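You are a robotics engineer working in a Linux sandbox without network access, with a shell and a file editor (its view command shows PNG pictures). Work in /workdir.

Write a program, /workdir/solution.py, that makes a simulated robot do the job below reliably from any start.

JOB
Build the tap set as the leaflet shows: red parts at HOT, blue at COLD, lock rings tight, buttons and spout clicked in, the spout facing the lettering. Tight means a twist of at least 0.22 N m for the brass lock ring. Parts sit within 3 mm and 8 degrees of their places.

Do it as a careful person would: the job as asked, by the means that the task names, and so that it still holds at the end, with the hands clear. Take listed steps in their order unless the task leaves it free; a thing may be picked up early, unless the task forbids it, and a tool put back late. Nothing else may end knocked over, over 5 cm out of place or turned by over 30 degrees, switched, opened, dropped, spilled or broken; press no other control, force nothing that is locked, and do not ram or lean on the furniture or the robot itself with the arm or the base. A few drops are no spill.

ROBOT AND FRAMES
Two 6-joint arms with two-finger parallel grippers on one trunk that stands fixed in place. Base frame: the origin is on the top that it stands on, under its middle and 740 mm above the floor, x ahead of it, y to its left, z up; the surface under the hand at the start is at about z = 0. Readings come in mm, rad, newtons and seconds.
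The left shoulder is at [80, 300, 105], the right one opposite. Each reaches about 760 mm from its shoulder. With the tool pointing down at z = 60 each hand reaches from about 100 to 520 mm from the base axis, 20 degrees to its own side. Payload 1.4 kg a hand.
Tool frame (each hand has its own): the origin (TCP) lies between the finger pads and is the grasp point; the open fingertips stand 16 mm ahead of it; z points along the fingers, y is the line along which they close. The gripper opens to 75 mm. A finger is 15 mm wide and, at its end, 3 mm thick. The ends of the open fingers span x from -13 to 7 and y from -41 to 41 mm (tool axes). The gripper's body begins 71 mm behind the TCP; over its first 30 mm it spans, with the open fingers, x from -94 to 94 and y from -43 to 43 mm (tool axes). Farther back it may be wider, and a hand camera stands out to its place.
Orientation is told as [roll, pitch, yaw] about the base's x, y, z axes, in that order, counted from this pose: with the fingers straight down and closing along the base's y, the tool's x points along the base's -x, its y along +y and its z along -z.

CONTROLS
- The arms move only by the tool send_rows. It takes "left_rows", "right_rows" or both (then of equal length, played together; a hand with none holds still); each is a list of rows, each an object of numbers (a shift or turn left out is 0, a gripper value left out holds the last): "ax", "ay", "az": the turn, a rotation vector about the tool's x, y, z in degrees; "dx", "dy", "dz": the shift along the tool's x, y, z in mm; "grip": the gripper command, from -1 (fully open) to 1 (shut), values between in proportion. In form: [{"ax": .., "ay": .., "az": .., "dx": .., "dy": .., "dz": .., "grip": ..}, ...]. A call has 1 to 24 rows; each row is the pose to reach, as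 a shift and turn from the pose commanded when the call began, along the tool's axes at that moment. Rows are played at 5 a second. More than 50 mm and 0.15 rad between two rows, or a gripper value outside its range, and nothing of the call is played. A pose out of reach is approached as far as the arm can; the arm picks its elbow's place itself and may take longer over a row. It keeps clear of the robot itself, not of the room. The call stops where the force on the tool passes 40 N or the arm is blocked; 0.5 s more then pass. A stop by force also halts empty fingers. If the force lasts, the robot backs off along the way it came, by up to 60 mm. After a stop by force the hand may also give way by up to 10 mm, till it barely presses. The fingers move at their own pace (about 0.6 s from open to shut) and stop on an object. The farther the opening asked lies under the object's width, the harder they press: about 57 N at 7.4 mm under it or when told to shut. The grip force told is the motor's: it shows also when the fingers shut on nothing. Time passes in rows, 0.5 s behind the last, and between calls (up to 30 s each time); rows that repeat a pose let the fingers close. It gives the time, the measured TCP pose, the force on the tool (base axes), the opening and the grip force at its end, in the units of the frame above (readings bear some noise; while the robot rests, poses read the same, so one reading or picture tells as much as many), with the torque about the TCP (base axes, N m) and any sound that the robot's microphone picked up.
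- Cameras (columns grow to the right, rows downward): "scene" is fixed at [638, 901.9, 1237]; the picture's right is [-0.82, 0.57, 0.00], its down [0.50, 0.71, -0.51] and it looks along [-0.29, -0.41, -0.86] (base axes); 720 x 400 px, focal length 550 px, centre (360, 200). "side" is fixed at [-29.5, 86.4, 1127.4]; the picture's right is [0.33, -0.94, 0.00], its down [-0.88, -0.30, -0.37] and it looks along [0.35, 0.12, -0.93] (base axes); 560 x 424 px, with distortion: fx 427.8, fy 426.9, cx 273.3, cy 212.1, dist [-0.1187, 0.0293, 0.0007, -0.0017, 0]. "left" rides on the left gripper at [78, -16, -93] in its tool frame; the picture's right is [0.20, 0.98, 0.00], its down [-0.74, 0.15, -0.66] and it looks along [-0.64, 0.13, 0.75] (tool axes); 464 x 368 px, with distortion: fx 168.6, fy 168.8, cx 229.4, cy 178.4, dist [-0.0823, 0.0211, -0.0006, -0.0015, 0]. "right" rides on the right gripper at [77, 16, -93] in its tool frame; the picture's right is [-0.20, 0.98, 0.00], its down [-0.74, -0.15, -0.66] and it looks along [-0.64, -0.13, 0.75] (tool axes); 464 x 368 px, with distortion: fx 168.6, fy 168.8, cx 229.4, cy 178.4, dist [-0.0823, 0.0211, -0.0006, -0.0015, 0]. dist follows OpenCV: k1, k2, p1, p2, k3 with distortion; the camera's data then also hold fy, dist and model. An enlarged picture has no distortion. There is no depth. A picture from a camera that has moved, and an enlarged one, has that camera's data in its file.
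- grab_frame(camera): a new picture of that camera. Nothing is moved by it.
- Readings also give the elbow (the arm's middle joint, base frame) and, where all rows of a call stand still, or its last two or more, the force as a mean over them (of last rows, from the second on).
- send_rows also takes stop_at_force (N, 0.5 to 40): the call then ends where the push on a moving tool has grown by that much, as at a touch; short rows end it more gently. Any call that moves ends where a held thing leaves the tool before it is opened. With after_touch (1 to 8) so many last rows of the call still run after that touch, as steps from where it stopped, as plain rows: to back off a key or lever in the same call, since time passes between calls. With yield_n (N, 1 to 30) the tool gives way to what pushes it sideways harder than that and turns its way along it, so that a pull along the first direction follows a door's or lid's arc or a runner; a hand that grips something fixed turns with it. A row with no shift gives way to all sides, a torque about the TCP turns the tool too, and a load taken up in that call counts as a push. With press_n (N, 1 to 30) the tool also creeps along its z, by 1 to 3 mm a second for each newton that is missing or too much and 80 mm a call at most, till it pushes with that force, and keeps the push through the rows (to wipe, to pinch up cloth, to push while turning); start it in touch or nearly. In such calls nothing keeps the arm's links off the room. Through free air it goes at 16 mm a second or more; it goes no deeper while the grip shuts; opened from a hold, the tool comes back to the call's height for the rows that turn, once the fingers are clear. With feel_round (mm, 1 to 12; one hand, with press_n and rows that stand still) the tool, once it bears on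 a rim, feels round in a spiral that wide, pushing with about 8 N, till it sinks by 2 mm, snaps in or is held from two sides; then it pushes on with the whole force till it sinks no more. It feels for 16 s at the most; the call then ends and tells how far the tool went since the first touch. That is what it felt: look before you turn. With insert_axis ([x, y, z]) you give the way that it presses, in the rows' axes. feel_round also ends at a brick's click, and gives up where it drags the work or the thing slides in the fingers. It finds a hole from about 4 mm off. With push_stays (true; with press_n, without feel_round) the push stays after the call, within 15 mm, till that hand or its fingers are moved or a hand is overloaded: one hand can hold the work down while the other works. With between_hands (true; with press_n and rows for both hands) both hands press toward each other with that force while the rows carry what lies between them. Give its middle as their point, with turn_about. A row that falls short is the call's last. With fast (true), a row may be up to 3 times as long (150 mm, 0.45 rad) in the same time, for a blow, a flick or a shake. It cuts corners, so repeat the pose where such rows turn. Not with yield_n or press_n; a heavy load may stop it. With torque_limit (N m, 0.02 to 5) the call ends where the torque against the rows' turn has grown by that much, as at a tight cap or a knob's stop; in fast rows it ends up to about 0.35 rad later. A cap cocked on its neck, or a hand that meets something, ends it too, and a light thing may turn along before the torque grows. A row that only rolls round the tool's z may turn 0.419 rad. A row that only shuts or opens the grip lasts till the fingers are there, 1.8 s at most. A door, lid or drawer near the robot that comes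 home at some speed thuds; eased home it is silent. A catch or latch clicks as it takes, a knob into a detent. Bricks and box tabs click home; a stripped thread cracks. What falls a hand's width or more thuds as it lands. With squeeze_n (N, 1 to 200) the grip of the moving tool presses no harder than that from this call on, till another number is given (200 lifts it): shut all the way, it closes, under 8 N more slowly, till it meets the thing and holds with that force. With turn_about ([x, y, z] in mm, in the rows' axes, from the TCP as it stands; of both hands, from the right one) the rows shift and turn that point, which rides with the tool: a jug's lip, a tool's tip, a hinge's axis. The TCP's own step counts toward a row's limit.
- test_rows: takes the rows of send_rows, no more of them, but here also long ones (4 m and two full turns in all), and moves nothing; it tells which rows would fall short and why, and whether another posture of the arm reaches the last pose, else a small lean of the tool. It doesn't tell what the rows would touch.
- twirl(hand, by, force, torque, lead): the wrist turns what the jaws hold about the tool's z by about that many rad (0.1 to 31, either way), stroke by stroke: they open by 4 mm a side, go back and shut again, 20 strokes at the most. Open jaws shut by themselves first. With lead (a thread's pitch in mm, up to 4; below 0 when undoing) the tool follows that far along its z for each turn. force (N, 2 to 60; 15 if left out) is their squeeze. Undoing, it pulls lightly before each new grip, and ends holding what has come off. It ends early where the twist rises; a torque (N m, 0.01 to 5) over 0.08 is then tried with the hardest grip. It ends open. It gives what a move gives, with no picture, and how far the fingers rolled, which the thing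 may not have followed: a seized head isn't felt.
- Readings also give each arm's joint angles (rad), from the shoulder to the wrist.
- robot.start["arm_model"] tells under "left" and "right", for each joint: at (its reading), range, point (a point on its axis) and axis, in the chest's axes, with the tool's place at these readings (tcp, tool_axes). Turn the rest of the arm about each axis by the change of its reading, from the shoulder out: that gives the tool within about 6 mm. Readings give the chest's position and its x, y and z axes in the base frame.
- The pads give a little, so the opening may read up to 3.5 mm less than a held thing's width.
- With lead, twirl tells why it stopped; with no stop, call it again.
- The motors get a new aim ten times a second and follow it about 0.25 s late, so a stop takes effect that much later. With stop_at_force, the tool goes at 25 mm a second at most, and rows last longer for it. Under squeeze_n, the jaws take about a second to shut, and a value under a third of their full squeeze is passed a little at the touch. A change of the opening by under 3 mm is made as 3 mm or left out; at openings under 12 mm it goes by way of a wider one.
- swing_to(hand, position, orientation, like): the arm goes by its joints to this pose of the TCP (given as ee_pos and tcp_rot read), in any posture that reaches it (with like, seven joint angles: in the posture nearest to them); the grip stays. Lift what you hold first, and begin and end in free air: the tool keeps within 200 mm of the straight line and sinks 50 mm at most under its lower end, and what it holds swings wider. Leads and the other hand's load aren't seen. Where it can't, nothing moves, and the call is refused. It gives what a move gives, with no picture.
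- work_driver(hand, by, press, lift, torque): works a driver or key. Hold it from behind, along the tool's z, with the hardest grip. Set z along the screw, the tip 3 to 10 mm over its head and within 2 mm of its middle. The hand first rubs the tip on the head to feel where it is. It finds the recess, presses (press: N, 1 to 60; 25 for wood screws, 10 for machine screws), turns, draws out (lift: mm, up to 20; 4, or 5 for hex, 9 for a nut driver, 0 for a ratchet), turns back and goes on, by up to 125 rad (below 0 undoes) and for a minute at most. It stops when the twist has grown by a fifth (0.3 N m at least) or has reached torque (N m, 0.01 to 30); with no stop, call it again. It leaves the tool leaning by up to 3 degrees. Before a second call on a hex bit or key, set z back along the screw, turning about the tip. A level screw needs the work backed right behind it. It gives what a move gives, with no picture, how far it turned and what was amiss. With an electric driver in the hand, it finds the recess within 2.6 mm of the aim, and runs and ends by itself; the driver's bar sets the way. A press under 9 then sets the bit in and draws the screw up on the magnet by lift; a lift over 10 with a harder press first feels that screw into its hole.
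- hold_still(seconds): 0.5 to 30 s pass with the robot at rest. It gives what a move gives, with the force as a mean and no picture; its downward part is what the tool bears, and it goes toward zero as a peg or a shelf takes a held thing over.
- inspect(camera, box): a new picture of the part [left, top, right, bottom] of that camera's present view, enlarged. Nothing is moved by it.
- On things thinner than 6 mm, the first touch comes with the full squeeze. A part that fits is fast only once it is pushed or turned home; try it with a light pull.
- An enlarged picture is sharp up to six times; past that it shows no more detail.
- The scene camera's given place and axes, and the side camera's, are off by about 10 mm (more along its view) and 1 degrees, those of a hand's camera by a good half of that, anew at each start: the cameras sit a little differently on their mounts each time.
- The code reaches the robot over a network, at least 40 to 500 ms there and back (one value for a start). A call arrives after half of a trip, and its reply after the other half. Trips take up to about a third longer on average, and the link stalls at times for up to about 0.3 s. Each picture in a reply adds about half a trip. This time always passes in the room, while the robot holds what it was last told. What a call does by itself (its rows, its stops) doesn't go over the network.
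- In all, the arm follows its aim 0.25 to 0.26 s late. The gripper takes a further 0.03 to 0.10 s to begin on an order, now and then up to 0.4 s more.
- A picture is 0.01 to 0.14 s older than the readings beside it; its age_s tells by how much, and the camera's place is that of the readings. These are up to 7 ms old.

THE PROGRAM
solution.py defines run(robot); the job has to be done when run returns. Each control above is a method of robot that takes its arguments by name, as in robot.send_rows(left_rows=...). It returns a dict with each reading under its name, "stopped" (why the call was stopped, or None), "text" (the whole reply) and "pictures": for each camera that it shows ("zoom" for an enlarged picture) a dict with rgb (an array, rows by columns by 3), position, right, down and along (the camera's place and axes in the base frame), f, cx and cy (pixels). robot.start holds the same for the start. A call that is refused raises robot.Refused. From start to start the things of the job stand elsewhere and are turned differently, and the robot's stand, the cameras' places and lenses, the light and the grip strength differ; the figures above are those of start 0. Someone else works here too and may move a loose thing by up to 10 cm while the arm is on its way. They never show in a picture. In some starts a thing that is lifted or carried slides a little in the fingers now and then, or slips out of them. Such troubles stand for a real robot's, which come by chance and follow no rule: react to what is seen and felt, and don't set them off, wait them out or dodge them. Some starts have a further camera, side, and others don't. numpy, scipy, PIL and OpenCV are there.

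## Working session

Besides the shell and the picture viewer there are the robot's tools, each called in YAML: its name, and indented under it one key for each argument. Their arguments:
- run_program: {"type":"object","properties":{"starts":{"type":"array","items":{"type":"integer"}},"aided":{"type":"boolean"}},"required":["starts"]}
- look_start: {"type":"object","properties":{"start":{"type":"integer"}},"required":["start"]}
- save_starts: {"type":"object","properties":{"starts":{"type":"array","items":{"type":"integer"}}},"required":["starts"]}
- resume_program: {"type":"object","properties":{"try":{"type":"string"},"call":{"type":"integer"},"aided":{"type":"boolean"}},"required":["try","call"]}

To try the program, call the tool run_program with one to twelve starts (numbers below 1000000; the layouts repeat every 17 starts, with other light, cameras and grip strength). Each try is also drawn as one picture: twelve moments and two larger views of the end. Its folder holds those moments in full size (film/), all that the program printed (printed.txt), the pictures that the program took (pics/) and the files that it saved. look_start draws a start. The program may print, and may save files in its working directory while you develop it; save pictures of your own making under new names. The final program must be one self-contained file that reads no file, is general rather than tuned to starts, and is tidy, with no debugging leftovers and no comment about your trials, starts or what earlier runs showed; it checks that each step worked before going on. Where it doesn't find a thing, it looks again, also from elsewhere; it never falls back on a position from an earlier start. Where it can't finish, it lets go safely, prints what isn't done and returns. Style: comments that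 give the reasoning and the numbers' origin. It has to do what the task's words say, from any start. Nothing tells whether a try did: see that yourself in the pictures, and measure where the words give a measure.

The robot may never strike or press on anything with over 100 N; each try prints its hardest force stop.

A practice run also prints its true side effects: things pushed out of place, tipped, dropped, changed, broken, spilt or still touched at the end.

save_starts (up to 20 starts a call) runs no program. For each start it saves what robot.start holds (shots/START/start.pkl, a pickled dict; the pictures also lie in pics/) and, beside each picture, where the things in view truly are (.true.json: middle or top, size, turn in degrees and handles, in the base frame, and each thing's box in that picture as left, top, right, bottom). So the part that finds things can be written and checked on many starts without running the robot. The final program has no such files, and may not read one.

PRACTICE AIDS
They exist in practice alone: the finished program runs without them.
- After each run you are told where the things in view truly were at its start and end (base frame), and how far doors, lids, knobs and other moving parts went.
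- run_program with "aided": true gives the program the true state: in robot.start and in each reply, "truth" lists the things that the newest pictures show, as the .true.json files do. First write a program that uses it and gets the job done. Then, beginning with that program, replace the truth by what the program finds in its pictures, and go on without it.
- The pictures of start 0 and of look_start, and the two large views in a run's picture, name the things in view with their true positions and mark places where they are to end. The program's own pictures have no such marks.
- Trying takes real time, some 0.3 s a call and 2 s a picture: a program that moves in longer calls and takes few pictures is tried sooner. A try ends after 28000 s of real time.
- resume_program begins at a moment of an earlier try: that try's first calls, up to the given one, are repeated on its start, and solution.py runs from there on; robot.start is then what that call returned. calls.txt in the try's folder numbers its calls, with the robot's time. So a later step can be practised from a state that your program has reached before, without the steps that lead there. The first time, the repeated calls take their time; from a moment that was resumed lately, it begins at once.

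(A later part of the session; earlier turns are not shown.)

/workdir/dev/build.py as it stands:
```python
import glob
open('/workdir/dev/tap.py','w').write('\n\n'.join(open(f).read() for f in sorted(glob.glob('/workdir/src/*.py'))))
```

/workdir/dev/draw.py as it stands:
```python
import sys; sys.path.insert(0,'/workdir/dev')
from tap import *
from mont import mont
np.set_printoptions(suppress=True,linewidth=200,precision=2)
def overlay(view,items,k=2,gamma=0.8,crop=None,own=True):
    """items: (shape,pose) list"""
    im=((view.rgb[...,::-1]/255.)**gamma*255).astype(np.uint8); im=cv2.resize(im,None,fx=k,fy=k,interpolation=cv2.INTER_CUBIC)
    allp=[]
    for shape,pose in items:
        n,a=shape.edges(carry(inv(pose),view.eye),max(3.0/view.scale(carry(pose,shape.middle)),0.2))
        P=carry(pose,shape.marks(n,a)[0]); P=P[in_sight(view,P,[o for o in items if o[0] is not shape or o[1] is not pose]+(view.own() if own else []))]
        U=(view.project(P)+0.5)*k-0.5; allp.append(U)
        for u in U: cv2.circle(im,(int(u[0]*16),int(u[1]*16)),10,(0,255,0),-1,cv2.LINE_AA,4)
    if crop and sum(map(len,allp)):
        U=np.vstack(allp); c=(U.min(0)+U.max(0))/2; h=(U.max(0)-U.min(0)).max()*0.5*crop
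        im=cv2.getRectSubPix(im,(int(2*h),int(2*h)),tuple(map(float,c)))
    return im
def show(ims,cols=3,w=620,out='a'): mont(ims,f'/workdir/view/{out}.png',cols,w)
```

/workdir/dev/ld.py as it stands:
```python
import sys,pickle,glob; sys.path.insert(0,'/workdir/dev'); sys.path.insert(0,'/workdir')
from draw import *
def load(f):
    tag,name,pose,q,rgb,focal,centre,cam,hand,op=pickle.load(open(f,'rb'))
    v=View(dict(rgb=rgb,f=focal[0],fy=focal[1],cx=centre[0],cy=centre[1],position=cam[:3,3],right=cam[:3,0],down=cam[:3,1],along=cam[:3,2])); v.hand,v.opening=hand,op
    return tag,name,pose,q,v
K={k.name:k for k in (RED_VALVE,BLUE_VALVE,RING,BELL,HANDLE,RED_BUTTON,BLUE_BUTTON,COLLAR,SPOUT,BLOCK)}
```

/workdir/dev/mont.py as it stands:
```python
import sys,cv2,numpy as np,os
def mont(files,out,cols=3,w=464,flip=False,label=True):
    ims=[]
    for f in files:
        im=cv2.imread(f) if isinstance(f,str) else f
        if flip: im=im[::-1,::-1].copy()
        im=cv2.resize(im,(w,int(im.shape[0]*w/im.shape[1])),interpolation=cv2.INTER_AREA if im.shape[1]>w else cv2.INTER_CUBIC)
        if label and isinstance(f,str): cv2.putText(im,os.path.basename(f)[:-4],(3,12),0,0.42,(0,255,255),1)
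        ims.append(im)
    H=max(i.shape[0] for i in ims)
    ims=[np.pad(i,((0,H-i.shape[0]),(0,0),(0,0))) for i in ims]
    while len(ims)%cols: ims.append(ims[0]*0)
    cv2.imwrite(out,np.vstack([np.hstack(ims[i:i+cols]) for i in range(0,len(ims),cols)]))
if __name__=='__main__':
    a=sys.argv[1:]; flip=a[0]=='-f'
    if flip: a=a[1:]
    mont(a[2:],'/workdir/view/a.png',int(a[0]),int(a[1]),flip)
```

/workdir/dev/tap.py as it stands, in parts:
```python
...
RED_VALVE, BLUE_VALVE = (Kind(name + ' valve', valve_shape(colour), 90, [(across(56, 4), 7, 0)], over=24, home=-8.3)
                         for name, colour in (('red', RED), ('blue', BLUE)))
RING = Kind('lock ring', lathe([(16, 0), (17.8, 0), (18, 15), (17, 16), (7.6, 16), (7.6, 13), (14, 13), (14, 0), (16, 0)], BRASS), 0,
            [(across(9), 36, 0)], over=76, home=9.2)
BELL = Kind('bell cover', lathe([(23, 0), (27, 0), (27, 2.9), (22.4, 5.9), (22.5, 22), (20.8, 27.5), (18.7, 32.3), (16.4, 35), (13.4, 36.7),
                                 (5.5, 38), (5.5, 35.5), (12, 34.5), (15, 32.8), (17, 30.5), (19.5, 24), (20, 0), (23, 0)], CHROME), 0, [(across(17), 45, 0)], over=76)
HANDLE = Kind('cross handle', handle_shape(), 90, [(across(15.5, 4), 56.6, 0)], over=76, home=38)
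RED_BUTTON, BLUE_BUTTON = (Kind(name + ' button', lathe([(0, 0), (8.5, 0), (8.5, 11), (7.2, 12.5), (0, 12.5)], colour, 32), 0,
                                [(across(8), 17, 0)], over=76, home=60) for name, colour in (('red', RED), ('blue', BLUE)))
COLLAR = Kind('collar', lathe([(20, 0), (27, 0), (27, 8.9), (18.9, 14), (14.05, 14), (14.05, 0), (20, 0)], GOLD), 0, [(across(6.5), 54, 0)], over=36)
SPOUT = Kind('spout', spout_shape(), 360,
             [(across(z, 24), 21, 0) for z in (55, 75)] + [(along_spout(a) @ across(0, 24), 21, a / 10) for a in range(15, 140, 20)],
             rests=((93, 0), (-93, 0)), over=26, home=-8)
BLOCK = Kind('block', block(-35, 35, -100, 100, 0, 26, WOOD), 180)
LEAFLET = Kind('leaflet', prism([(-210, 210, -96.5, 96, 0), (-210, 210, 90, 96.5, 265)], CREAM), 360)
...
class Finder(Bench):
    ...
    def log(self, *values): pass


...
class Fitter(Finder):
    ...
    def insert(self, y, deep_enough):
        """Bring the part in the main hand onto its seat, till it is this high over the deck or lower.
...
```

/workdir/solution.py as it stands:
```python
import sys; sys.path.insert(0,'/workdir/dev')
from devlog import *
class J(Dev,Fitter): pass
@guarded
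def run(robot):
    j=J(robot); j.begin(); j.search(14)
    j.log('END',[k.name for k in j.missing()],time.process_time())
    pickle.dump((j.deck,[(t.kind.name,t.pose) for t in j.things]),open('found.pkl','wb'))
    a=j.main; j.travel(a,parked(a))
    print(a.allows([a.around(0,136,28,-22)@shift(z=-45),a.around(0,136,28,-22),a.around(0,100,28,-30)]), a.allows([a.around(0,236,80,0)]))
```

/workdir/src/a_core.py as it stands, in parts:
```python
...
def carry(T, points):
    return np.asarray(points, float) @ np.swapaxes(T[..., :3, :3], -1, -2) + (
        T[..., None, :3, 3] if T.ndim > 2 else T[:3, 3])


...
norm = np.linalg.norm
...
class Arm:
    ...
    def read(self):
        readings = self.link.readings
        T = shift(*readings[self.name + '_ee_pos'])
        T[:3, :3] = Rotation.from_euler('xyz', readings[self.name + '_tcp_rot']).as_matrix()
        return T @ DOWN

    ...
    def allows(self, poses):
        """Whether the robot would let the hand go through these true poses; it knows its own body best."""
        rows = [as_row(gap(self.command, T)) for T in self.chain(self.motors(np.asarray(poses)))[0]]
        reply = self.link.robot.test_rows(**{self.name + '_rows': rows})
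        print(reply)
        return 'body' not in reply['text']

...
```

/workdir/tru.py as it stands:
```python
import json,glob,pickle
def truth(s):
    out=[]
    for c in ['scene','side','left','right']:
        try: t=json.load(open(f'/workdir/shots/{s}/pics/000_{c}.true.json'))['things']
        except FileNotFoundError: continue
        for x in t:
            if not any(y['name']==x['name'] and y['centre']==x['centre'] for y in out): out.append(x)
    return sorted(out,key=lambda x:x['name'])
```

run_program:
  starts: [12]

```text
start 12: the program ran to its end; ended at 108 s after 90 calls; force stops 0; side effects: none; picture: runs/023_start12/film.png
truly, at the start (base frame, mm): red valve middle [312.0, 143.0, 38.0], turned -12.0 degrees; silver bell cover middle [295.0, -435.0, 19.0], turned -76.0 degrees; gold cross handle middle [411.0, -645.0, 11.0], turned 105.0 degrees; blue valve middle [184.0, -67.0, 38.0], turned 91.0 degrees; silver bell cover middle [450.0, -219.0, 19.0], turned -100.0 degrees; gold cross handle middle [315.0, -560.0, 11.0], turned 59.0 degrees; gold spout collar middle [163.0, 66.0, 7.0], turned -89.0 degrees; brass lock ring middle [180.0, 238.0, 8.0], turned 177.0 degrees; red button middle [185.0, -18.0, 6.0], turned 175.0 degrees; brass lock ring middle [413.0, 236.0, 8.0], turned -59.0 degrees; blue button middle [235.0, -171.0, 6.0], turned -6.0 degrees; silver spout middle [454.0, 78.0, 14.0], turned 164.0 degrees; tap set leaflet middle [631.0, -249.0, 133.0], turned -81.0 degrees; valve block middle [342.0, 69.0, 13.0], turned -92.0 degrees
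truly, at the end (base frame, mm): red valve middle [312.0, 143.0, 38.0], turned -12.0 degrees; silver bell cover middle [295.0, -435.0, 19.0], turned -76.0 degrees; gold cross handle middle [411.0, -645.0, 11.0], turned 105.0 degrees; blue valve middle [184.0, -67.0, 38.0], turned 91.0 degrees; silver bell cover middle [450.0, -219.0, 19.0], turned -100.0 degrees; gold cross handle middle [315.0, -560.0, 11.0], turned 59.0 degrees; gold spout collar middle [163.0, 66.0, 7.0], turned -89.0 degrees; brass lock ring middle [180.0, 238.0, 8.0], turned 177.0 degrees; red button middle [185.0, -18.0, 6.0], turned 175.0 degrees; brass lock ring middle [413.0, 236.0, 8.0], turned -59.0 degrees; blue button middle [235.0, -171.0, 6.0], turned -6.0 degrees; silver spout middle [454.0, 78.0, 14.0], turned 164.0 degrees; valve block middle [342.0, 69.0, 13.0], turned -92.0 degrees; tap set leaflet middle [631.0, -249.0, 133.0], turned -81.0 degrees
{'stopped': None, 'text': "right hand would fall short: row 3 (row 3: the arm would meet the robot's body; short by 11.0 mm and 0.035 rad; no clear posture reaches the last pose from here; it does with the tool turned by [-0.175, 0.175, 0.105] rad about the base axes)", 'right hand would fall short': "row 3 (row 3: the arm would meet the robot's body; short by 11.0 mm and 0.035 rad; no clear posture reaches the last pose from here; it does with the tool turned by [-0.175, 0.175, 0.105] rad about the base axes)", 'pictures': {}}
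{'stopped': None, 'text': 'every row is in reach', 'every row is in reach': '', 'pictures': {}}
False True
```

```bash
cd /workdir && cut -c1-230 runs/023_start12/log.txt
```

```text
  17 #1 deck deck 0.78 [5.62 3.33 0.63 0.3  0.38 0.06]
  20 #2 deck deck 0.77 [ 0.34  0.24  1.04  0.17  0.11 -0.2 ]
  23 #3 deck deck 0.77 [ 0.33 -0.06  1.16 -0.16  0.03  0.06]
  26 #4 deck deck 0.77 [ 0.24  0.22  0.13  0.19 -0.05 -0.02]
  30 #5 deck deck 0.77 [-0.53  0.   -0.26 -0.    0.04  0.09]
  35 #6 deck deck 0.78 [ 0.25 -1.02  0.16 -0.21  0.19 -0.29]
  38 #7 deck deck 0.77 [0.15 0.74 0.28 0.08 0.08 0.05]
  43 leaflet [ 633.06 -251.31    0.  ] -80.51 0.24
  50 #8 deck deck 0.75 [ 8.43 11.24  0.88 -0.81  1.56  2.6 ]
  54 #9 deck deck 0.75 [ 1.1  -0.71 -0.79  0.06 -0.07  0.34]
  59 #10 deck deck 0.72 [ 1.73  0.07  2.21 -0.1  -0.12 -0.01]
  64 #11 deck deck 0.73 [ 0.51 -0.44  0.77 -0.11  0.03  0.04]
  64 deck [ 339.46 -200.15   56.3 ] -0.12 [-0.25 -0.93 -4.88  0.1   0.24  0.34  0.06 -0.08  0.02 -0.85  0.17  3.27  0.08  0.04 -0.01 -0.15 -2.37 -2.31  0.5   0.37 -0.38] [-4.3  -2.05  9.54 -0.01  0.13  0.32 -0.12 -0.16  0.12  0.38
  71 #12 scan right [ 214. -409.  268.] cpu 11
  71 #13 seed right [ 214. -409.  268.] cpu 12
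  71 #14 try cross handle 0.57 0.96 [ 312. -556.    5.]
  71 FOUND cross handle [ 313.82 -558.86   11.39]
  71 #15 seed right [ 214. -410.  268.] cpu 12
  71 #16 try cross handle 0.53 0.95 [ 408. -643.    2.]
  71 FOUND cross handle [ 409.36 -644.09   11.44]
  71 #17 seed right [ 214. -410.  268.] cpu 12
  71 #18 try bell cover 0.61 0.99 [ 295. -434.    2.]
  71 FOUND bell cover [ 295.29 -434.23   19.26]
  71 #19 seed right [ 214. -410.  268.] cpu 12
  71 #20 try bell cover 0.14 0.99 [ 443. -229.    1.]
  71 #21 seedspout right [ 214. -410.  268.] cpu 13
  71 #22 try spout 0.44 0.00 [ 462. -244.   73.]
  71 #23 seed right [ 214. -410.  268.] cpu 13
  71 #24 try lock ring 0.17 0.08 [ 347. -362.   -9.]
  71 #25 try bell cover 0.16 0.99 [ 349. -354.   -2.]
  71 #26 try collar 0.12 0.08 [ 346. -352.   -1.]
  71 #27 seedspout right [ 214. -410.  268.] cpu 13
  71 #28 try spout 0.45 0.00 [ 290. -435.   19.]
  79 #29 scan right [182.  73. 333.] cpu 14
  79 #30 try block 0.80 0.99 [342.  69.  -0.]
  79 FOUND block [341.76  69.04  13.14]
  79 #31 seed right [182.  73. 333.] cpu 15
  79 #32 try lock ring 0.64 0.97 [416. 237.  -4.]
  79 FOUND lock ring [412.63 235.41   8.19]
  79 #33 seed right [182.  73. 333.] cpu 15
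  79 #34 try red valve 0.64 0.83 [311. 143.   0.]
  79 FOUND red valve [311.77 143.1   38.06]
  79 #35 seed right [182.  73. 333.] cpu 15
  79 #36 try collar 0.72 0.99 [162.  66.   3.]
  79 FOUND collar [162.03  65.96   7.4 ]
  79 #37 seed right [182.  73. 333.] cpu 15
  79 #38 try red button 0.49 1.00 [185. -19.   1.]
  79 FOUND red button [184.74 -18.91   6.31]
  79 #39 seed right [182.  73. 333.] cpu 16
  79 #40 try lock ring 0.29 0.51 [426. 130.  -2.]
  79 #41 try bell cover 0.08 0.74 [429. 124.   8.]
  79 #42 seedspout right [182.  73. 333.] cpu 16
  79 #43 try spout 0.66 0.92 [405. 135.  13.]
  79 FOUND spout [454.83  78.07   9.4 ]
  79 #44 seed right [182.  73. 333.] cpu 16
  79 #45 try blue valve 0.65 0.70 [184. -68.   1.]
  79 FOUND blue valve [183.85 -68.22  38.07]
  79 #46 seed right [182.  73. 333.] cpu 17
  79 #47 try blue button 0.69 0.98 [ 235. -172.    0.]
  79 FOUND blue button [ 234.71 -172.25    6.34]
  79 #48 seed right [182.  73. 333.] cpu 17
  79 #49 try bell cover 0.06 0.99 [46. 63.  1.]
  91 #50 scan right [ 174. -528.  285.] cpu 17
  91 #51 seed right [ 174. -528.  285.] cpu 18
  91 #52 try bell cover 0.05 0.99 [  -6. -388.   -1.]
  91 #53 seed right [ 174. -528.  285.] cpu 18
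  91 #54 try bell cover 0.06 0.99 [  -5. -360.    0.]
  91 #55 seed right [ 174. -528.  285.] cpu 18
  91 #56 try bell cover 0.06 0.99 [  -5. -360.    0.]
  97 #57 scan right [ 243. -180.  295.] cpu 18
  97 #58 seed right [ 243. -180.  295.] cpu 18
  97 #59 try bell cover 0.62 1.00 [ 450. -217.    1.]
  97 FOUND bell cover [ 450.61 -217.41   19.16]
  97 #60 seed right [ 243. -180.  295.] cpu 19
  97 #61 seed right [ 243. -180.  295.] cpu 19
 103 #62 scan right [138. -80. 267.] cpu 19
 103 #63 seed right [138. -80. 267.] cpu 19
 103 #64 try lock ring 0.64 0.98 [181. 241.  -2.]
 103 FOUND lock ring [181.07 237.61   8.18]
 103 END [] 19.24
```

```bash
cd /workdir && python3 - <<'E'
s=open('src/a_core.py').read()
s=s.replace('''        reply = self.link.robot.test_rows(**{self.name + '_rows': rows})
        print(reply)
        return 'body' not in reply['text']''','''        return 'fall short' not in self.link.robot.test_rows(**{self.name + '_rows': rows})['text']''')
open('src/a_core.py','w').write(s)
s=open('solution.py').read(); open('solution.py','w').write(s[:s.index('    a=j.main')])
E
python3 dev/build.py
cat > dev/cmp.py <<'E'
import sys,pickle,glob,re; sys.path.insert(0,'/workdir/dev'); sys.path.insert(0,'/workdir')
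from ld import *
from tru import truth
N={'red valve':RED_VALVE,'blue valve':BLUE_VALVE,'silver bell cover':BELL,'gold cross handle':HANDLE,'gold spout collar':COLLAR,'brass lock ring':RING,'red button':RED_BUTTON,'blue button':BLUE_BUTTON,'silver spout':SPOUT,'valve block':BLOCK,'tap set leaflet':LEAFLET}
for d in sorted(glob.glob(f'/workdir/runs/{sys.argv[1]}_*'),key=lambda d:int(d.split('start')[-1])):
    s=int(d.split('start')[-1]); log=open(d+'/log.txt').read()
    try: deck,F=pickle.load(open(d+'/found.pkl','rb'))
    except FileNotFoundError: print(s,'NO RESULT',log[-300:]); continue
    out=[]; 
    for t in truth(s%17):
        k=N[t['name']]; c=[carry(p,k.shape.middle)-t['centre'] for n,p in F if n==k.name]
        e=min(c,key=norm) if c else None
        if e is None or norm(e)>4 or k is SPOUT: out.append(f"{k.name} {None if e is None else e.round()}")
    print(s,'scans',log.count(' scan '),'seeds',log.count(' seed '),'; '.join(out),'| q',*[m for m in re.findall(r'try (\w+)[a-z ]* (\S+) (\S+) .*\n.*FOUND',log) if float(m[1])<.5 or float(m[2])<.65 or m[0]=='spout'],'| wrong',*[m for m in re.findall(r'try (\w+)[a-z ]* (\S+) (\S+) .*\n(?!.*FOUND)',log) if float(m[1])>.35 and float(m[2])>.2])
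E
```

```text
(no output)
```

run_program:
  starts: [0,2,3,5,7,10,11,14,15]

```text
start 0: the program ran to its end; ended at 113 s after 84 calls; force stops 0; side effects: none; picture: runs/024_start0/film.png
truly, at the start (base frame, mm): red valve middle [408.0, 296.0, 38.0], turned -75.0 degrees; silver bell cover middle [196.0, 299.0, 19.0], turned 8.0 degrees; gold cross handle middle [221.0, -167.0, 11.0], turned -112.0 degrees; blue valve middle [121.0, 463.0, 38.0], turned 43.0 degrees; silver bell cover middle [314.0, -90.0, 19.0], turned 147.0 degrees; gold cross handle middle [223.0, -69.0, 11.0], turned -10.0 degrees; gold spout collar middle [613.0, 480.0, 7.0], turned 3.0 degrees; brass lock ring middle [361.0, 613.0, 8.0], turned 37.0 degrees; red button middle [118.0, 378.0, 6.0], turned 78.0 degrees; brass lock ring middle [233.0, 543.0, 8.0], turned -80.0 degrees; blue button middle [121.0, 122.0, 6.0], turned -175.0 degrees; silver spout middle [406.0, 413.0, 14.0], turned 96.0 degrees; valve block middle [294.0, 455.0, 13.0], turned -90.0 degrees; tap set leaflet middle [560.0, 102.0, 133.0], turned -88.0 degrees
truly, at the end (base frame, mm): red valve middle [408.0, 296.0, 38.0], turned -75.0 degrees; silver bell cover middle [196.0, 299.0, 19.0], turned 8.0 degrees; gold cross handle middle [221.0, -167.0, 11.0], turned -112.0 degrees; blue valve middle [121.0, 463.0, 38.0], turned 43.0 degrees; silver bell cover middle [314.0, -90.0, 19.0], turned 147.0 degrees; gold cross handle middle [223.0, -69.0, 11.0], turned -10.0 degrees; gold spout collar middle [613.0, 480.0, 7.0], turned 3.0 degrees; brass lock ring middle [361.0, 613.0, 8.0], turned 37.0 degrees; red button middle [118.0, 378.0, 6.0], turned 78.0 degrees; brass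 lock ring middle [233.0, 543.0, 8.0], turned -80.0 degrees; blue button middle [121.0, 122.0, 6.0], turned -175.0 degrees; silver spout middle [406.0, 413.0, 14.0], turned 96.0 degrees; valve block middle [294.0, 455.0, 13.0], turned -90.0 degrees

start 2: the program ran to its end; ended at 139 s after 110 calls; force stops 0; side effects: none; picture: runs/024_start2/film.png
truly, at the start (base frame, mm): red valve middle [414.0, -231.0, 38.0], turned 102.0 degrees; silver bell cover middle [412.0, -366.0, 19.0], turned 167.0 degrees; gold cross handle middle [357.0, -628.0, 11.0], turned -65.0 degrees; blue valve middle [547.0, -23.0, 38.0], turned 53.0 degrees; silver bell cover middle [209.0, -473.0, 19.0], turned -22.0 degrees; gold cross handle middle [325.0, -510.0, 11.0], turned 129.0 degrees; gold spout collar middle [439.0, 106.0, 7.0], turned 33.0 degrees; brass lock ring middle [158.0, 73.0, 8.0], turned 178.0 degrees; red button middle [121.0, -145.0, 6.0], turned -156.0 degrees; brass lock ring middle [329.0, 184.0, 8.0], turned -18.0 degrees; blue button middle [182.0, -374.0, 6.0], turned 32.0 degrees; silver spout middle [348.0, -60.0, 25.0], turned -60.0 degrees; valve block middle [252.0, -11.0, 13.0], turned -86.0 degrees; tap set leaflet middle [591.0, -320.0, 133.0], turned -91.0 degrees
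truly, at the end (base frame, mm): red valve middle [414.0, -231.0, 38.0], turned 102.0 degrees; silver bell cover middle [412.0, -366.0, 19.0], turned 167.0 degrees; gold cross handle middle [357.0, -628.0, 11.0], turned -65.0 degrees; blue valve middle [547.0, -23.0, 38.0], turned 53.0 degrees; silver bell cover middle [209.0, -473.0, 19.0], turned -22.0 degrees; gold cross handle middle [325.0, -510.0, 11.0], turned 129.0 degrees; gold spout collar middle [439.0, 106.0, 7.0], turned 33.0 degrees; brass lock ring middle [158.0, 73.0, 8.0], turned 178.0 degrees; red button middle [121.0, -145.0, 6.0], turned -156.0 degrees; brass lock ring middle [329.0, 184.0, 8.0], turned -18.0 degrees; blue button middle [182.0, -374.0, 6.0], turned 32.0 degrees; silver spout middle [348.0, -60.0, 25.0], turned -60.0 degrees; tap set leaflet middle [591.0, -320.0, 133.0], turned -91.0 degrees; valve block middle [252.0, -11.0, 13.0], turned -86.0 degrees

start 3: the program ran to its end; ended at 193 s after 154 calls; force stops 0; side effects: none; picture: runs/024_start3/film.png
truly, at the start (base frame, mm): red valve middle [406.0, 212.0, 38.0], turned 127.0 degrees; silver bell cover middle [292.0, 0.0, 19.0], turned -34.0 degrees; gold cross handle middle [409.0, -98.0, 11.0], turned -110.0 degrees; blue valve middle [148.0, 221.0, 38.0], turned 67.0 degrees; silver bell cover middle [422.0, 98.0, 19.0], turned 153.0 degrees; gold cross handle middle [232.0, -191.0, 11.0], turned -39.0 degrees; gold spout collar middle [118.0, 492.0, 7.0], turned 169.0 degrees; brass lock ring middle [230.0, 620.0, 8.0], turned -41.0 degrees; red button middle [209.0, 435.0, 6.0], turned 31.0 degrees; brass lock ring middle [361.0, 636.0, 8.0], turned -96.0 degrees; blue button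 middle [183.0, 266.0, 6.0], turned 34.0 degrees; silver spout middle [362.0, 413.0, 44.0], turned 69.0 degrees; tap set leaflet middle [627.0, 214.0, 133.0], turned -102.0 degrees; valve block middle [344.0, 508.0, 13.0], turned -89.0 degrees
truly, at the end (base frame, mm): red valve middle [406.0, 212.0, 38.0], turned 127.0 degrees; silver bell cover middle [292.0, 0.0, 19.0], turned -34.0 degrees; gold cross handle middle [409.0, -98.0, 11.0], turned -110.0 degrees; blue valve middle [148.0, 221.0, 38.0], turned 67.0 degrees; silver bell cover middle [422.0, 98.0, 19.0], turned 153.0 degrees; gold cross handle middle [232.0, -191.0, 11.0], turned -39.0 degrees; gold spout collar middle [118.0, 492.0, 7.0], turned 169.0 degrees; brass lock ring middle [230.0, 620.0, 8.0], turned -41.0 degrees; red button middle [209.0, 435.0, 6.0], turned 31.0 degrees; brass lock ring middle [361.0, 636.0, 8.0], turned -96.0 degrees; blue button middle [183.0, 266.0, 6.0], turned 34.0 degrees; silver spout middle [362.0, 413.0, 44.0], turned 69.0 degrees; tap set leaflet middle [627.0, 214.0, 133.0], turned -102.0 degrees; valve block middle [344.0, 508.0, 13.0], turned -89.0 degrees

start 5: the program ran to its end; ended at 206 s after 179 calls; force stops 0; side effects: none; picture: runs/024_start5/film.png
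truly, at the start (base frame, mm): red valve middle [218.0, -254.0, 38.0], turned 57.0 degrees; silver bell cover middle [461.0, -582.0, 19.0], turned -175.0 degrees; gold cross handle middle [427.0, -686.0, 11.0], turned 18.0 degrees; blue valve middle [272.0, -299.0, 38.0], turned 105.0 degrees; silver bell cover middle [295.0, -681.0, 19.0], turned 1.0 degrees; gold cross handle middle [119.0, -426.0, 11.0], turned 139.0 degrees; gold spout collar middle [491.0, 47.0, 7.0], turned 152.0 degrees; brass lock ring middle [121.0, 89.0, 8.0], turned 89.0 degrees; red button middle [209.0, -193.0, 6.0], turned -142.0 degrees; brass lock ring middle [292.0, 103.0, 8.0], turned -18.0 degrees; blue button middle [266.0, -226.0, 6.0], turned -48.0 degrees; silver spout middle [361.0, -78.0, 72.0], turned -10.0 degrees; tap set leaflet middle [609.0, -268.0, 133.0], turned -69.0 degrees; valve block middle [304.0, -27.0, 13.0], turned -100.0 degrees
truly, at the end (base frame, mm): red valve middle [218.0, -254.0, 38.0], turned 57.0 degrees; silver bell cover middle [461.0, -582.0, 19.0], turned -175.0 degrees; gold cross handle middle [427.0, -686.0, 11.0], turned 18.0 degrees; blue valve middle [272.0, -299.0, 38.0], turned 105.0 degrees; silver bell cover middle [295.0, -681.0, 19.0], turned 1.0 degrees; gold cross handle middle [119.0, -426.0, 11.0], turned 139.0 degrees; gold spout collar middle [491.0, 47.0, 7.0], turned 152.0 degrees; brass lock ring middle [121.0, 89.0, 8.0], turned 89.0 degrees; red button middle [209.0, -193.0, 6.0], turned -142.0 degrees; brass lock ring middle [292.0, 103.0, 8.0], turned -18.0 degrees; blue button middle [266.0, -226.0, 6.0], turned -48.0 degrees; silver spout middle [361.0, -78.0, 72.0], turned -10.0 degrees; tap set leaflet middle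 [609.0, -268.0, 133.0], turned -69.0 degrees; valve block middle [304.0, -27.0, 13.0], turned -100.0 degrees

start 7: the program ran to its end; ended at 172 s after 118 calls; force stops 0; side effects: none; picture: runs/024_start7/film.png
truly, at the start (base frame, mm): red valve middle [66.0, 52.0, 38.0], turned -21.0 degrees; silver bell cover middle [126.0, -414.0, 19.0], turned 122.0 degrees; gold cross handle middle [334.0, -548.0, 11.0], turned 21.0 degrees; blue valve middle [406.0, -97.0, 38.0], turned -8.0 degrees; silver bell cover middle [307.0, -425.0, 19.0], turned 89.0 degrees; gold cross handle middle [173.0, -558.0, 11.0], turned -122.0 degrees; gold spout collar middle [458.0, 190.0, 7.0], turned -56.0 degrees; brass lock ring middle [136.0, 197.0, 8.0], turned 158.0 degrees; red button middle [234.0, -130.0, 6.0], turned 33.0 degrees; brass lock ring middle [264.0, 146.0, 8.0], turned 131.0 degrees; blue button middle [172.0, -178.0, 6.0], turned 95.0 degrees; silver spout middle [435.0, 53.0, 31.0], turned 35.0 degrees; tap set leaflet middle [578.0, -172.0, 133.0], turned -88.0 degrees; valve block middle [344.0, 55.0, 13.0], turned -91.0 degrees
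truly, at the end (base frame, mm): red valve middle [66.0, 52.0, 38.0], turned -21.0 degrees; silver bell cover middle [126.0, -414.0, 19.0], turned 122.0 degrees; gold cross handle middle [334.0, -548.0, 11.0], turned 21.0 degrees; blue valve middle [406.0, -97.0, 38.0], turned -8.0 degrees; silver bell cover middle [307.0, -425.0, 19.0], turned 89.0 degrees; gold cross handle middle [173.0, -558.0, 11.0], turned -122.0 degrees; gold spout collar middle [458.0, 190.0, 7.0], turned -56.0 degrees; brass lock ring middle [136.0, 197.0, 8.0], turned 158.0 degrees; red button middle [234.0, -130.0, 6.0], turned 33.0 degrees; brass lock ring middle [264.0, 146.0, 8.0], turned 131.0 degrees; blue button middle [172.0, -178.0, 6.0], turned 95.0 degrees; silver spout middle [435.0, 53.0, 31.0], turned 35.0 degrees; tap set leaflet middle [578.0, -172.0, 133.0], turned -88.0 degrees; valve block middle [344.0, 55.0, 13.0], turned -91.0 degrees

start 10: the program ran to its end; ended at 124 s after 92 calls; force stops 0; side effects: none; picture: runs/024_start10/film.png
truly, at the start (base frame, mm): red valve middle [317.0, 261.0, 38.0], turned 4.0 degrees; silver bell cover middle [178.0, -365.0, 19.0], turned 45.0 degrees; gold cross handle middle [402.0, -511.0, 11.0], turned -131.0 degrees; blue valve middle [402.0, -146.0, 38.0], turned 103.0 degrees; silver bell cover middle [165.0, -270.0, 19.0], turned 19.0 degrees; gold cross handle middle [349.0, -640.0, 11.0], turned 152.0 degrees; gold spout collar middle [156.0, 111.0, 7.0], turned -90.0 degrees; brass lock ring middle [443.0, 171.0, 8.0], turned -127.0 degrees; red button middle [243.0, -139.0, 6.0], turned -135.0 degrees; brass lock ring middle [420.0, 251.0, 8.0], turned 79.0 degrees; blue button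 middle [183.0, -190.0, 6.0], turned 73.0 degrees; silver spout middle [390.0, 81.0, 28.0], turned -127.0 degrees; tap set leaflet middle [585.0, -215.0, 133.0], turned -95.0 degrees; valve block middle [345.0, 50.0, 13.0], turned -90.0 degrees
truly, at the end (base frame, mm): red valve middle [317.0, 261.0, 38.0], turned 4.0 degrees; silver bell cover middle [178.0, -365.0, 19.0], turned 45.0 degrees; gold cross handle middle [402.0, -511.0, 11.0], turned -131.0 degrees; blue valve middle [402.0, -146.0, 38.0], turned 103.0 degrees; silver bell cover middle [165.0, -270.0, 19.0], turned 19.0 degrees; gold cross handle middle [349.0, -640.0, 11.0], turned 152.0 degrees; gold spout collar middle [156.0, 111.0, 7.0], turned -90.0 degrees; brass lock ring middle [443.0, 171.0, 8.0], turned -127.0 degrees; brass lock ring middle [420.0, 251.0, 8.0], turned 79.0 degrees; blue button middle [183.0, -190.0, 6.0], turned 73.0 degrees; silver spout middle [390.0, 81.0, 28.0], turned -127.0 degrees; tap set leaflet middle [585.0, -215.0, 133.0], turned -95.0 degrees; valve block middle [345.0, 50.0, 13.0], turned -90.0 degrees

start 11: the program ran to its end; ended at 118 s after 88 calls; force stops 0; side effects: none; picture: runs/024_start11/film.png
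truly, at the start (base frame, mm): red valve middle [133.0, -234.0, 38.0], turned -38.0 degrees; silver bell cover middle [183.0, -586.0, 19.0], turned -167.0 degrees; gold cross handle middle [502.0, -705.0, 11.0], turned 87.0 degrees; blue valve middle [191.0, -16.0, 38.0], turned -179.0 degrees; silver bell cover middle [522.0, -559.0, 19.0], turned 139.0 degrees; gold cross handle middle [135.0, -414.0, 11.0], turned 25.0 degrees; gold spout collar middle [205.0, 70.0, 7.0], turned -13.0 degrees; brass lock ring middle [111.0, 47.0, 8.0], turned 85.0 degrees; red button middle [175.0, -174.0, 6.0], turned 10.0 degrees; brass lock ring middle [356.0, 40.0, 8.0], turned 118.0 degrees; blue button middle [268.0, -322.0, 6.0], turned -102.0 degrees; silver spout middle [441.0, -70.0, 27.0], turned 10.0 degrees; tap set leaflet middle [623.0, -239.0, 133.0], turned -90.0 degrees; valve block middle [356.0, -66.0, 13.0], turned -95.0 degrees
truly, at the end (base frame, mm): red valve middle [133.0, -234.0, 38.0], turned -38.0 degrees; silver bell cover middle [183.0, -586.0, 19.0], turned -167.0 degrees; gold cross handle middle [502.0, -705.0, 11.0], turned 87.0 degrees; blue valve middle [191.0, -16.0, 38.0], turned -179.0 degrees; silver bell cover middle [522.0, -559.0, 19.0], turned 139.0 degrees; gold cross handle middle [135.0, -414.0, 11.0], turned 25.0 degrees; gold spout collar middle [205.0, 70.0, 7.0], turned -13.0 degrees; brass lock ring middle [111.0, 47.0, 8.0], turned 85.0 degrees; red button middle [175.0, -174.0, 6.0], turned 10.0 degrees; brass lock ring middle [356.0, 40.0, 8.0], turned 118.0 degrees; blue button middle [268.0, -322.0, 6.0], turned -102.0 degrees; silver spout middle [441.0, -70.0, 27.0], turned 10.0 degrees; valve block middle [356.0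, -66.0, 13.0], turned -95.0 degrees; tap set leaflet middle [623.0, -239.0, 133.0], turned -90.0 degrees

start 14: the program ran to its end; ended at 118 s after 91 calls; force stops 0; side effects: none; picture: runs/024_start14/film.png
truly, at the start (base frame, mm): red valve middle [395.0, 135.0, 38.0], turned 14.0 degrees; silver bell cover middle [147.0, -241.0, 19.0], turned -5.0 degrees; gold cross handle middle [372.0, -517.0, 11.0], turned -38.0 degrees; blue valve middle [227.0, 195.0, 38.0], turned 139.0 degrees; silver bell cover middle [476.0, -424.0, 19.0], turned 40.0 degrees; gold cross handle middle [176.0, -457.0, 11.0], turned 90.0 degrees; gold spout collar middle [464.0, 167.0, 7.0], turned -94.0 degrees; brass lock ring middle [208.0, 269.0, 8.0], turned -139.0 degrees; red button middle [153.0, -20.0, 6.0], turned -17.0 degrees; brass lock ring middle [371.0, 217.0, 8.0], turned 81.0 degrees; blue button middle [223.0, -181.0, 6.0], turned -76.0 degrees; silver spout middle [425.0, 47.0, 18.0], turned -49.0 degrees; valve block middle [313.0, 75.0, 13.0], turned -83.0 degrees; tap set leaflet middle [594.0, -107.0, 133.0], turned -95.0 degrees
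truly, at the end (base frame, mm): red valve middle [395.0, 135.0, 38.0], turned 14.0 degrees; silver bell cover middle [147.0, -241.0, 19.0], turned -5.0 degrees; gold cross handle middle [372.0, -517.0, 11.0], turned -38.0 degrees; blue valve middle [227.0, 195.0, 38.0], turned 139.0 degrees; silver bell cover middle [476.0, -424.0, 19.0], turned 40.0 degrees; gold cross handle middle [176.0, -457.0, 11.0], turned 90.0 degrees; gold spout collar middle [464.0, 167.0, 7.0], turned -94.0 degrees; brass lock ring middle [208.0, 269.0, 8.0], turned -139.0 degrees; red button middle [153.0, -20.0, 6.0], turned -17.0 degrees; brass lock ring middle [371.0, 217.0, 8.0], turned 81.0 degrees; blue button middle [223.0, -181.0, 6.0], turned -76.0 degrees; silver spout middle [425.0, 47.0, 18.0], turned -49.0 degrees; valve block middle [313.0, 75.0, 13.0], turned -83.0 degrees

start 15: the program ran to its end; ended at 230 s after 194 calls; force stops 0; side effects: none; picture: runs/024_start15/film.png
truly, at the start (base frame, mm): red valve middle [218.0, 205.0, 38.0], turned 20.0 degrees; silver bell cover middle [217.0, -433.0, 19.0], turned 169.0 degrees; gold cross handle middle [87.0, -626.0, 11.0], turned -61.0 degrees; blue valve middle [9.0, -122.0, 38.0], turned 21.0 degrees; silver bell cover middle [244.0, -559.0, 19.0], turned 166.0 degrees; gold cross handle middle [322.0, -260.0, 11.0], turned -133.0 degrees; gold spout collar middle [378.0, 91.0, 7.0], turned 115.0 degrees; brass lock ring middle [-19.0, 207.0, 8.0], turned 46.0 degrees; red button middle [122.0, -127.0, 6.0], turned 16.0 degrees; brass lock ring middle [162.0, 180.0, 8.0], turned 62.0 degrees; blue button middle [159.0, -238.0, 6.0], turned 140.0 degrees; silver spout middle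 [262.0, -9.0, 72.0], turned -2.0 degrees; tap set leaflet middle [518.0, -198.0, 133.0], turned -95.0 degrees; valve block middle [199.0, 33.0, 13.0], turned -92.0 degrees
truly, at the end (base frame, mm): red valve middle [218.0, 205.0, 38.0], turned 20.0 degrees; silver bell cover middle [217.0, -433.0, 19.0], turned 169.0 degrees; gold cross handle middle [87.0, -626.0, 11.0], turned -61.0 degrees; blue valve middle [9.0, -122.0, 38.0], turned 21.0 degrees; silver bell cover middle [244.0, -559.0, 19.0], turned 166.0 degrees; gold cross handle middle [322.0, -260.0, 11.0], turned -133.0 degrees; gold spout collar middle [378.0, 91.0, 7.0], turned 115.0 degrees; brass lock ring middle [-19.0, 207.0, 8.0], turned 46.0 degrees; red button middle [122.0, -127.0, 6.0], turned 16.0 degrees; brass lock ring middle [162.0, 180.0, 8.0], turned 62.0 degrees; blue button middle [159.0, -238.0, 6.0], turned 140.0 degrees; silver spout middle [262.0, -9.0, 72.0], turned -2.0 degrees; tap set leaflet middle [518.0, -198.0, 133.0], turned -95.0 degrees; valve block middle [199.0, 33.0, 13.0], turned -92.0 degrees
```

```bash
cd /workdir && python3 dev/cmp.py 024
```

```text
0 scans 4 seeds 20 bell cover [ 119. -390.    1.]; spout [ 2.  0. -3.]; leaflet [ 5.  3. -1.] | q ('spout', '0.63', '0.43') | wrong
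2 scans 9 seeds 31 blue valve [4. 2. 0.]; lock ring [2. 6. 1.]; lock ring [4. 8. 0.]; collar [5. 8. 0.]; red button [2. 4. 0.]; red valve [2. 4. 0.]; spout [ 6.  3. -1.]; leaflet [ 1.  5. -1.]; block [3. 5. 1.] | q ('spout', '0.67', '0.87') | wrong ('bell', '0.43', '0.25') ('bell', '0.42', '0.25')
3 scans 14 seeds 41 cross handle [-4. -0.  1.]; spout None | q | wrong ('spout', '0.36', '0.75') ('spout', '0.40', '0.82')
5 scans 14 seeds 52 spout None | q ('cross', '0.56', '0.64') ('blue', '0.59', '0.50') | wrong
7 scans 9 seeds 42 blue button [ 0. -4.  0.]; spout [-2. -2.  0.] | q ('spout', '0.64', '0.89') | wrong
10 scans 6 seeds 21 spout [ 3.  1. -2.] | q ('spout', '0.63', '0.86') ('blue', '0.61', '0.41') | wrong
11 scans 4 seeds 19 cross handle [1. 5. 0.]; bell cover [1. 4. 1.]; spout [ 1. -1. -1.] | q ('spout', '0.61', '0.88') | wrong
14 scans 4 seeds 21 blue button [1. 5. 0.]; bell cover [1. 5. 0.]; spout [ 3.  2. -3.] | q ('spout', '0.65', '0.57') | wrong ('spout', '0.51', '0.21')
15 scans 14 seeds 54 lock ring [-4.  3.  0.]; bell cover [3. 2. 2.]; spout None; leaflet [-1.  4. -0.]; block [-0. -3.  8.] | q ('block', '0.48', '0.93') ('blue', '0.66', '0.62') ('red', '0.49', '1.00') | wrong ('spout', '0.38', '0.22')
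```

```bash
cd /workdir && grep -B1 "FOUND bell" runs/024_start0/log.txt; grep -E "deck" runs/024_start2/log.txt | cut -c1-330; for s in 3 5 15; do echo $s; grep -E "try (spout|block)" runs/024_start$s/log.txt | awk '{printf "%s %s %s %s%s%s%s | ",$2,$5,$6,$7,$8,$9,$10}'; echo; done
```

```text
  93 #40 try bell cover 0.58 1.00 [316. -92.  -1.]
  93 FOUND bell cover [315.35 -91.01  19.72]
--
  93 #50 try bell cover 0.53 0.80 [ 544. -119.    1.]
  93 FOUND bell cover [ 544.03 -119.8    19.05]
  18 #1 deck deck 0.79 [ 0.14 -1.52  0.35 -0.07  0.11 -0.23]
  20 #2 deck deck 0.78 [ 0.26  1.07  1.36  0.16  0.06 -0.02]
  24 #3 deck deck 0.77 [ 0.53  0.94  0.26 -0.09 -0.03  0.01]
  28 #4 deck deck 0.77 [ 1.48  1.17  1.05  0.21 -0.23  0.1 ]
  32 #5 deck deck 0.76 [ 0.01 -1.04 -0.36 -0.02  0.18 -0.2 ]
  44 #6 deck deck 0.71 [-5.45 -2.46 -1.66  0.45 -0.1  -1.49]
  48 #7 deck deck 0.71 [ 2.19 -1.73 -1.12  0.02 -0.11  0.3 ]
  53 #8 deck deck 0.70 [ 4.87  0.6   4.55 -0.12 -0.47  0.11]
  59 #9 deck deck 0.70 [ 0.59 -0.42  1.94 -0.5   0.42 -0.13]
  59 deck [ 340.83 -297.55   56.3 ] -0.08 [ 3.64  2.33  1.53 -0.34  0.44 -0.43  0.26 -0.11 -0.   -0.72  0.4  -0.75  0.06  0.   -0.08 -0.09 -2.22  3.09  0.71  0.47 -0.26] [-3.42 -1.97  1.11 -0.23  0.11 -0.05 -0.3  -0.16  0.06 -2.3  -0.33 -1.69  0.04  0.08  0.05  0.18 -5.56  4.71  1.24  0.1   0.01]
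3
#21 0.16 0.00 [157.209.22.] | #24 0.25 0.00 [-2.143.2.] | #27 0.04 0.00 [47.-28.16.] | #30 0.16 0.00 [155.216.13.] | #32 0.80 0.98 [343.509.1.] | #44 0.23 0.00 [322.433.14.] | #50 0.20 0.00 [65.175.105.] | #53 0.23 0.00 [-85.21.54.] | #57 0.36 0.75 [435.401.9.] | #62 0.40 0.82 [433.402.14.] | #65 0.57 0.00 [454.395.-18.] | #73 0.23 0.00 [344.446.-12.] | #76 0.26 0.00 [328.439.4.] | #79 0.35 0.00 [331.438.-11.] | #84 0.40 0.00 [264.265.-13.] | #87 0.23 0.00 [627.-59.38.] | #90 0.42 0.00 [497.40.7.] | #93 0.16 0.00 [69.271.20.] | #96 0.34 0.00 [508.34.13.] | #99 0.29 0.00 [521.20.9.] | #103 0.26 0.00 [-33.101.7.] | #106 0.17 0.00 [157.180.44.] | #109 0.23 0.00 [-87.13.-3.] | #112 0.28 0.00 [360.102.2.] | #116 0.18 0.00 [-11.-256.7.] | #120 0.37 0.00 [433.397.15.] | #123 0.35 0.36 [423.404.27.] | #126 0.30 0.67 [440.391.2.] | #129 0.09 0.65 [140.478.32.] | #132 0.48 0.00 [452.389.-8.] | #137 0.29 0.24 [435.402.0.] | 
5
#20 0.77 0.94 [304.-26.0.] | #30 0.30 0.00 [438.-142.-2.] | #40 0.33 0.00 [142.-439.39.] | #43 0.46 0.00 [119.-421.1.] | #46 0.29 0.00 [309.-418.-19.] | #50 0.11 0.00 [133.115.20.] | #53 0.11 0.00 [119.102.3.] | #56 0.11 0.00 [116.108.33.] | #61 0.59 0.00 [361.-143.4.] | #64 0.49 0.00 [360.-136.8.] | #67 0.29 0.00 [486.-103.-6.] | #70 0.51 0.00 [358.-128.-2.] | #73 0.21 0.00 [359.-130.32.] | #77 0.43 0.00 [-32.402.32.] | #80 0.44 0.00 [-77.163.-16.] | #83 0.57 0.00 [-33.-257.35.] | #86 0.60 0.00 [-15.44.58.] | #92 0.19 0.00 [217.-256.7.] | #97 0.23 0.00 [217.-258.10.] | #101 0.12 0.00 [180.183.117.] | #104 0.24 0.00 [251.14.56.] | #108 0.27 0.00 [360.-504.103.] | #111 0.15 0.00 [143.-439.24.] | #114 0.23 0.00 [222.-280.32.] | #118 0.11 0.00 [11.-388.63.] | #122 0.30 0.04 [356.-131.79.] | #125 0.36 0.00 [364.-128.68.] | #128 0.30 0.08 [357.-131.79.] | #132 0.27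 0.54 [477.40.1.] | #135 0.30 0.00 [109.257.51.] | #138 0.33 0.36 [410.9.54.] | #141 0.16 0.00 [446.-123.32.] | #144 0.32 0.00 [485.31.7.] | #147 0.15 0.00 [129.176.44.] | #150 0.33 0.00 [477.34.13.] | #153 0.34 0.73 [472.51.8.] | #156 0.34 0.13 [451.-111.9.] | #159 0.34 0.62 [397.-4.76.] | #162 0.36 0.00 [-25.87.16.] | #165 0.22 0.00 [123.67.25.] | #168 0.32 0.00 [479.39.10.] | #171 0.13 0.00 [28.39.96.] | 
15
#17 0.48 0.93 [199.33.5.] | #30 0.36 0.00 [313.-38.-9.] | #34 0.25 0.75 [167.157.47.] | #39 0.41 0.00 [312.-40.2.] | #44 0.27 0.00 [-22.193.13.] | #49 0.44 0.00 [294.-67.11.] | #53 0.15 0.00 [-47.83.60.] | #59 0.38 0.00 [437.-383.7.] | #63 0.14 0.00 [184.201.23.] | #66 0.18 0.00 [179.181.12.] | #70 0.28 0.00 [185.196.26.] | #74 0.22 0.00 [180.188.8.] | #77 0.22 0.00 [165.167.7.] | #81 0.17 0.00 [158.186.18.] | #86 0.28 0.00 [238.221.36.] | #99 0.34 0.67 [257.35.142.] | #102 0.39 0.16 [302.-77.33.] | #105 0.38 0.22 [276.-52.63.] | #109 0.18 0.00 [6.-510.21.] | #113 0.39 0.00 [446.14.19.] | #116 0.41 0.00 [452.-100.33.] | #119 0.45 0.00 [430.-124.46.] | #124 0.21 0.00 [-30.-11.41.] | #127 0.25 0.00 [28.138.77.] | #130 0.68 0.00 [267.38.4.] | #133 0.31 0.00 [10.-125.11.] | #136 0.21 0.00 [50.104.107.] | #139 0.70 0.00 [267.38.4.] | #142 0.69 0.00 [267.37.4.] | #145 0.15 0.72 [143.57.32.] | #148 0.55 0.00 [300.7.-24.] | #153 0.17 0.40 [267.229.68.] | #157 0.49 0.00 [336.11.18.] | #160 0.20 0.00 [33.14.29.] | #163 0.22 0.00 [161.135.45.] | #166 0.50 0.00 [336.7.17.] | #169 0.48 0.00 [318.25.-13.] | #172 0.23 0.00 [38.-57.17.] | #176 0.24 0.00 [178.-273.5.] | #179 0.47 0.00 [227.-427.6.] | #182 0.24 0.00 [222.-368.-3.] | #185 0.29 0.00 [171.-255.-0.] | #188 0.27 0.00 [183.-270.0.] | #191 0.20 0.10 [198.-362.10.] | 
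```

```bash
cd /workdir && python3 dev/mont.py 4 464 runs/024_start0/050_try.jpg runs/024_start3/0{57,62,65}_try.jpg runs/024_start5/0{61,64}_try.jpg runs/024_start15/{017,130,139,030}_try.jpg runs/024_start3/132_try.jpg runs/024_start3/126_try.jpg
```

```text
(no output)
```

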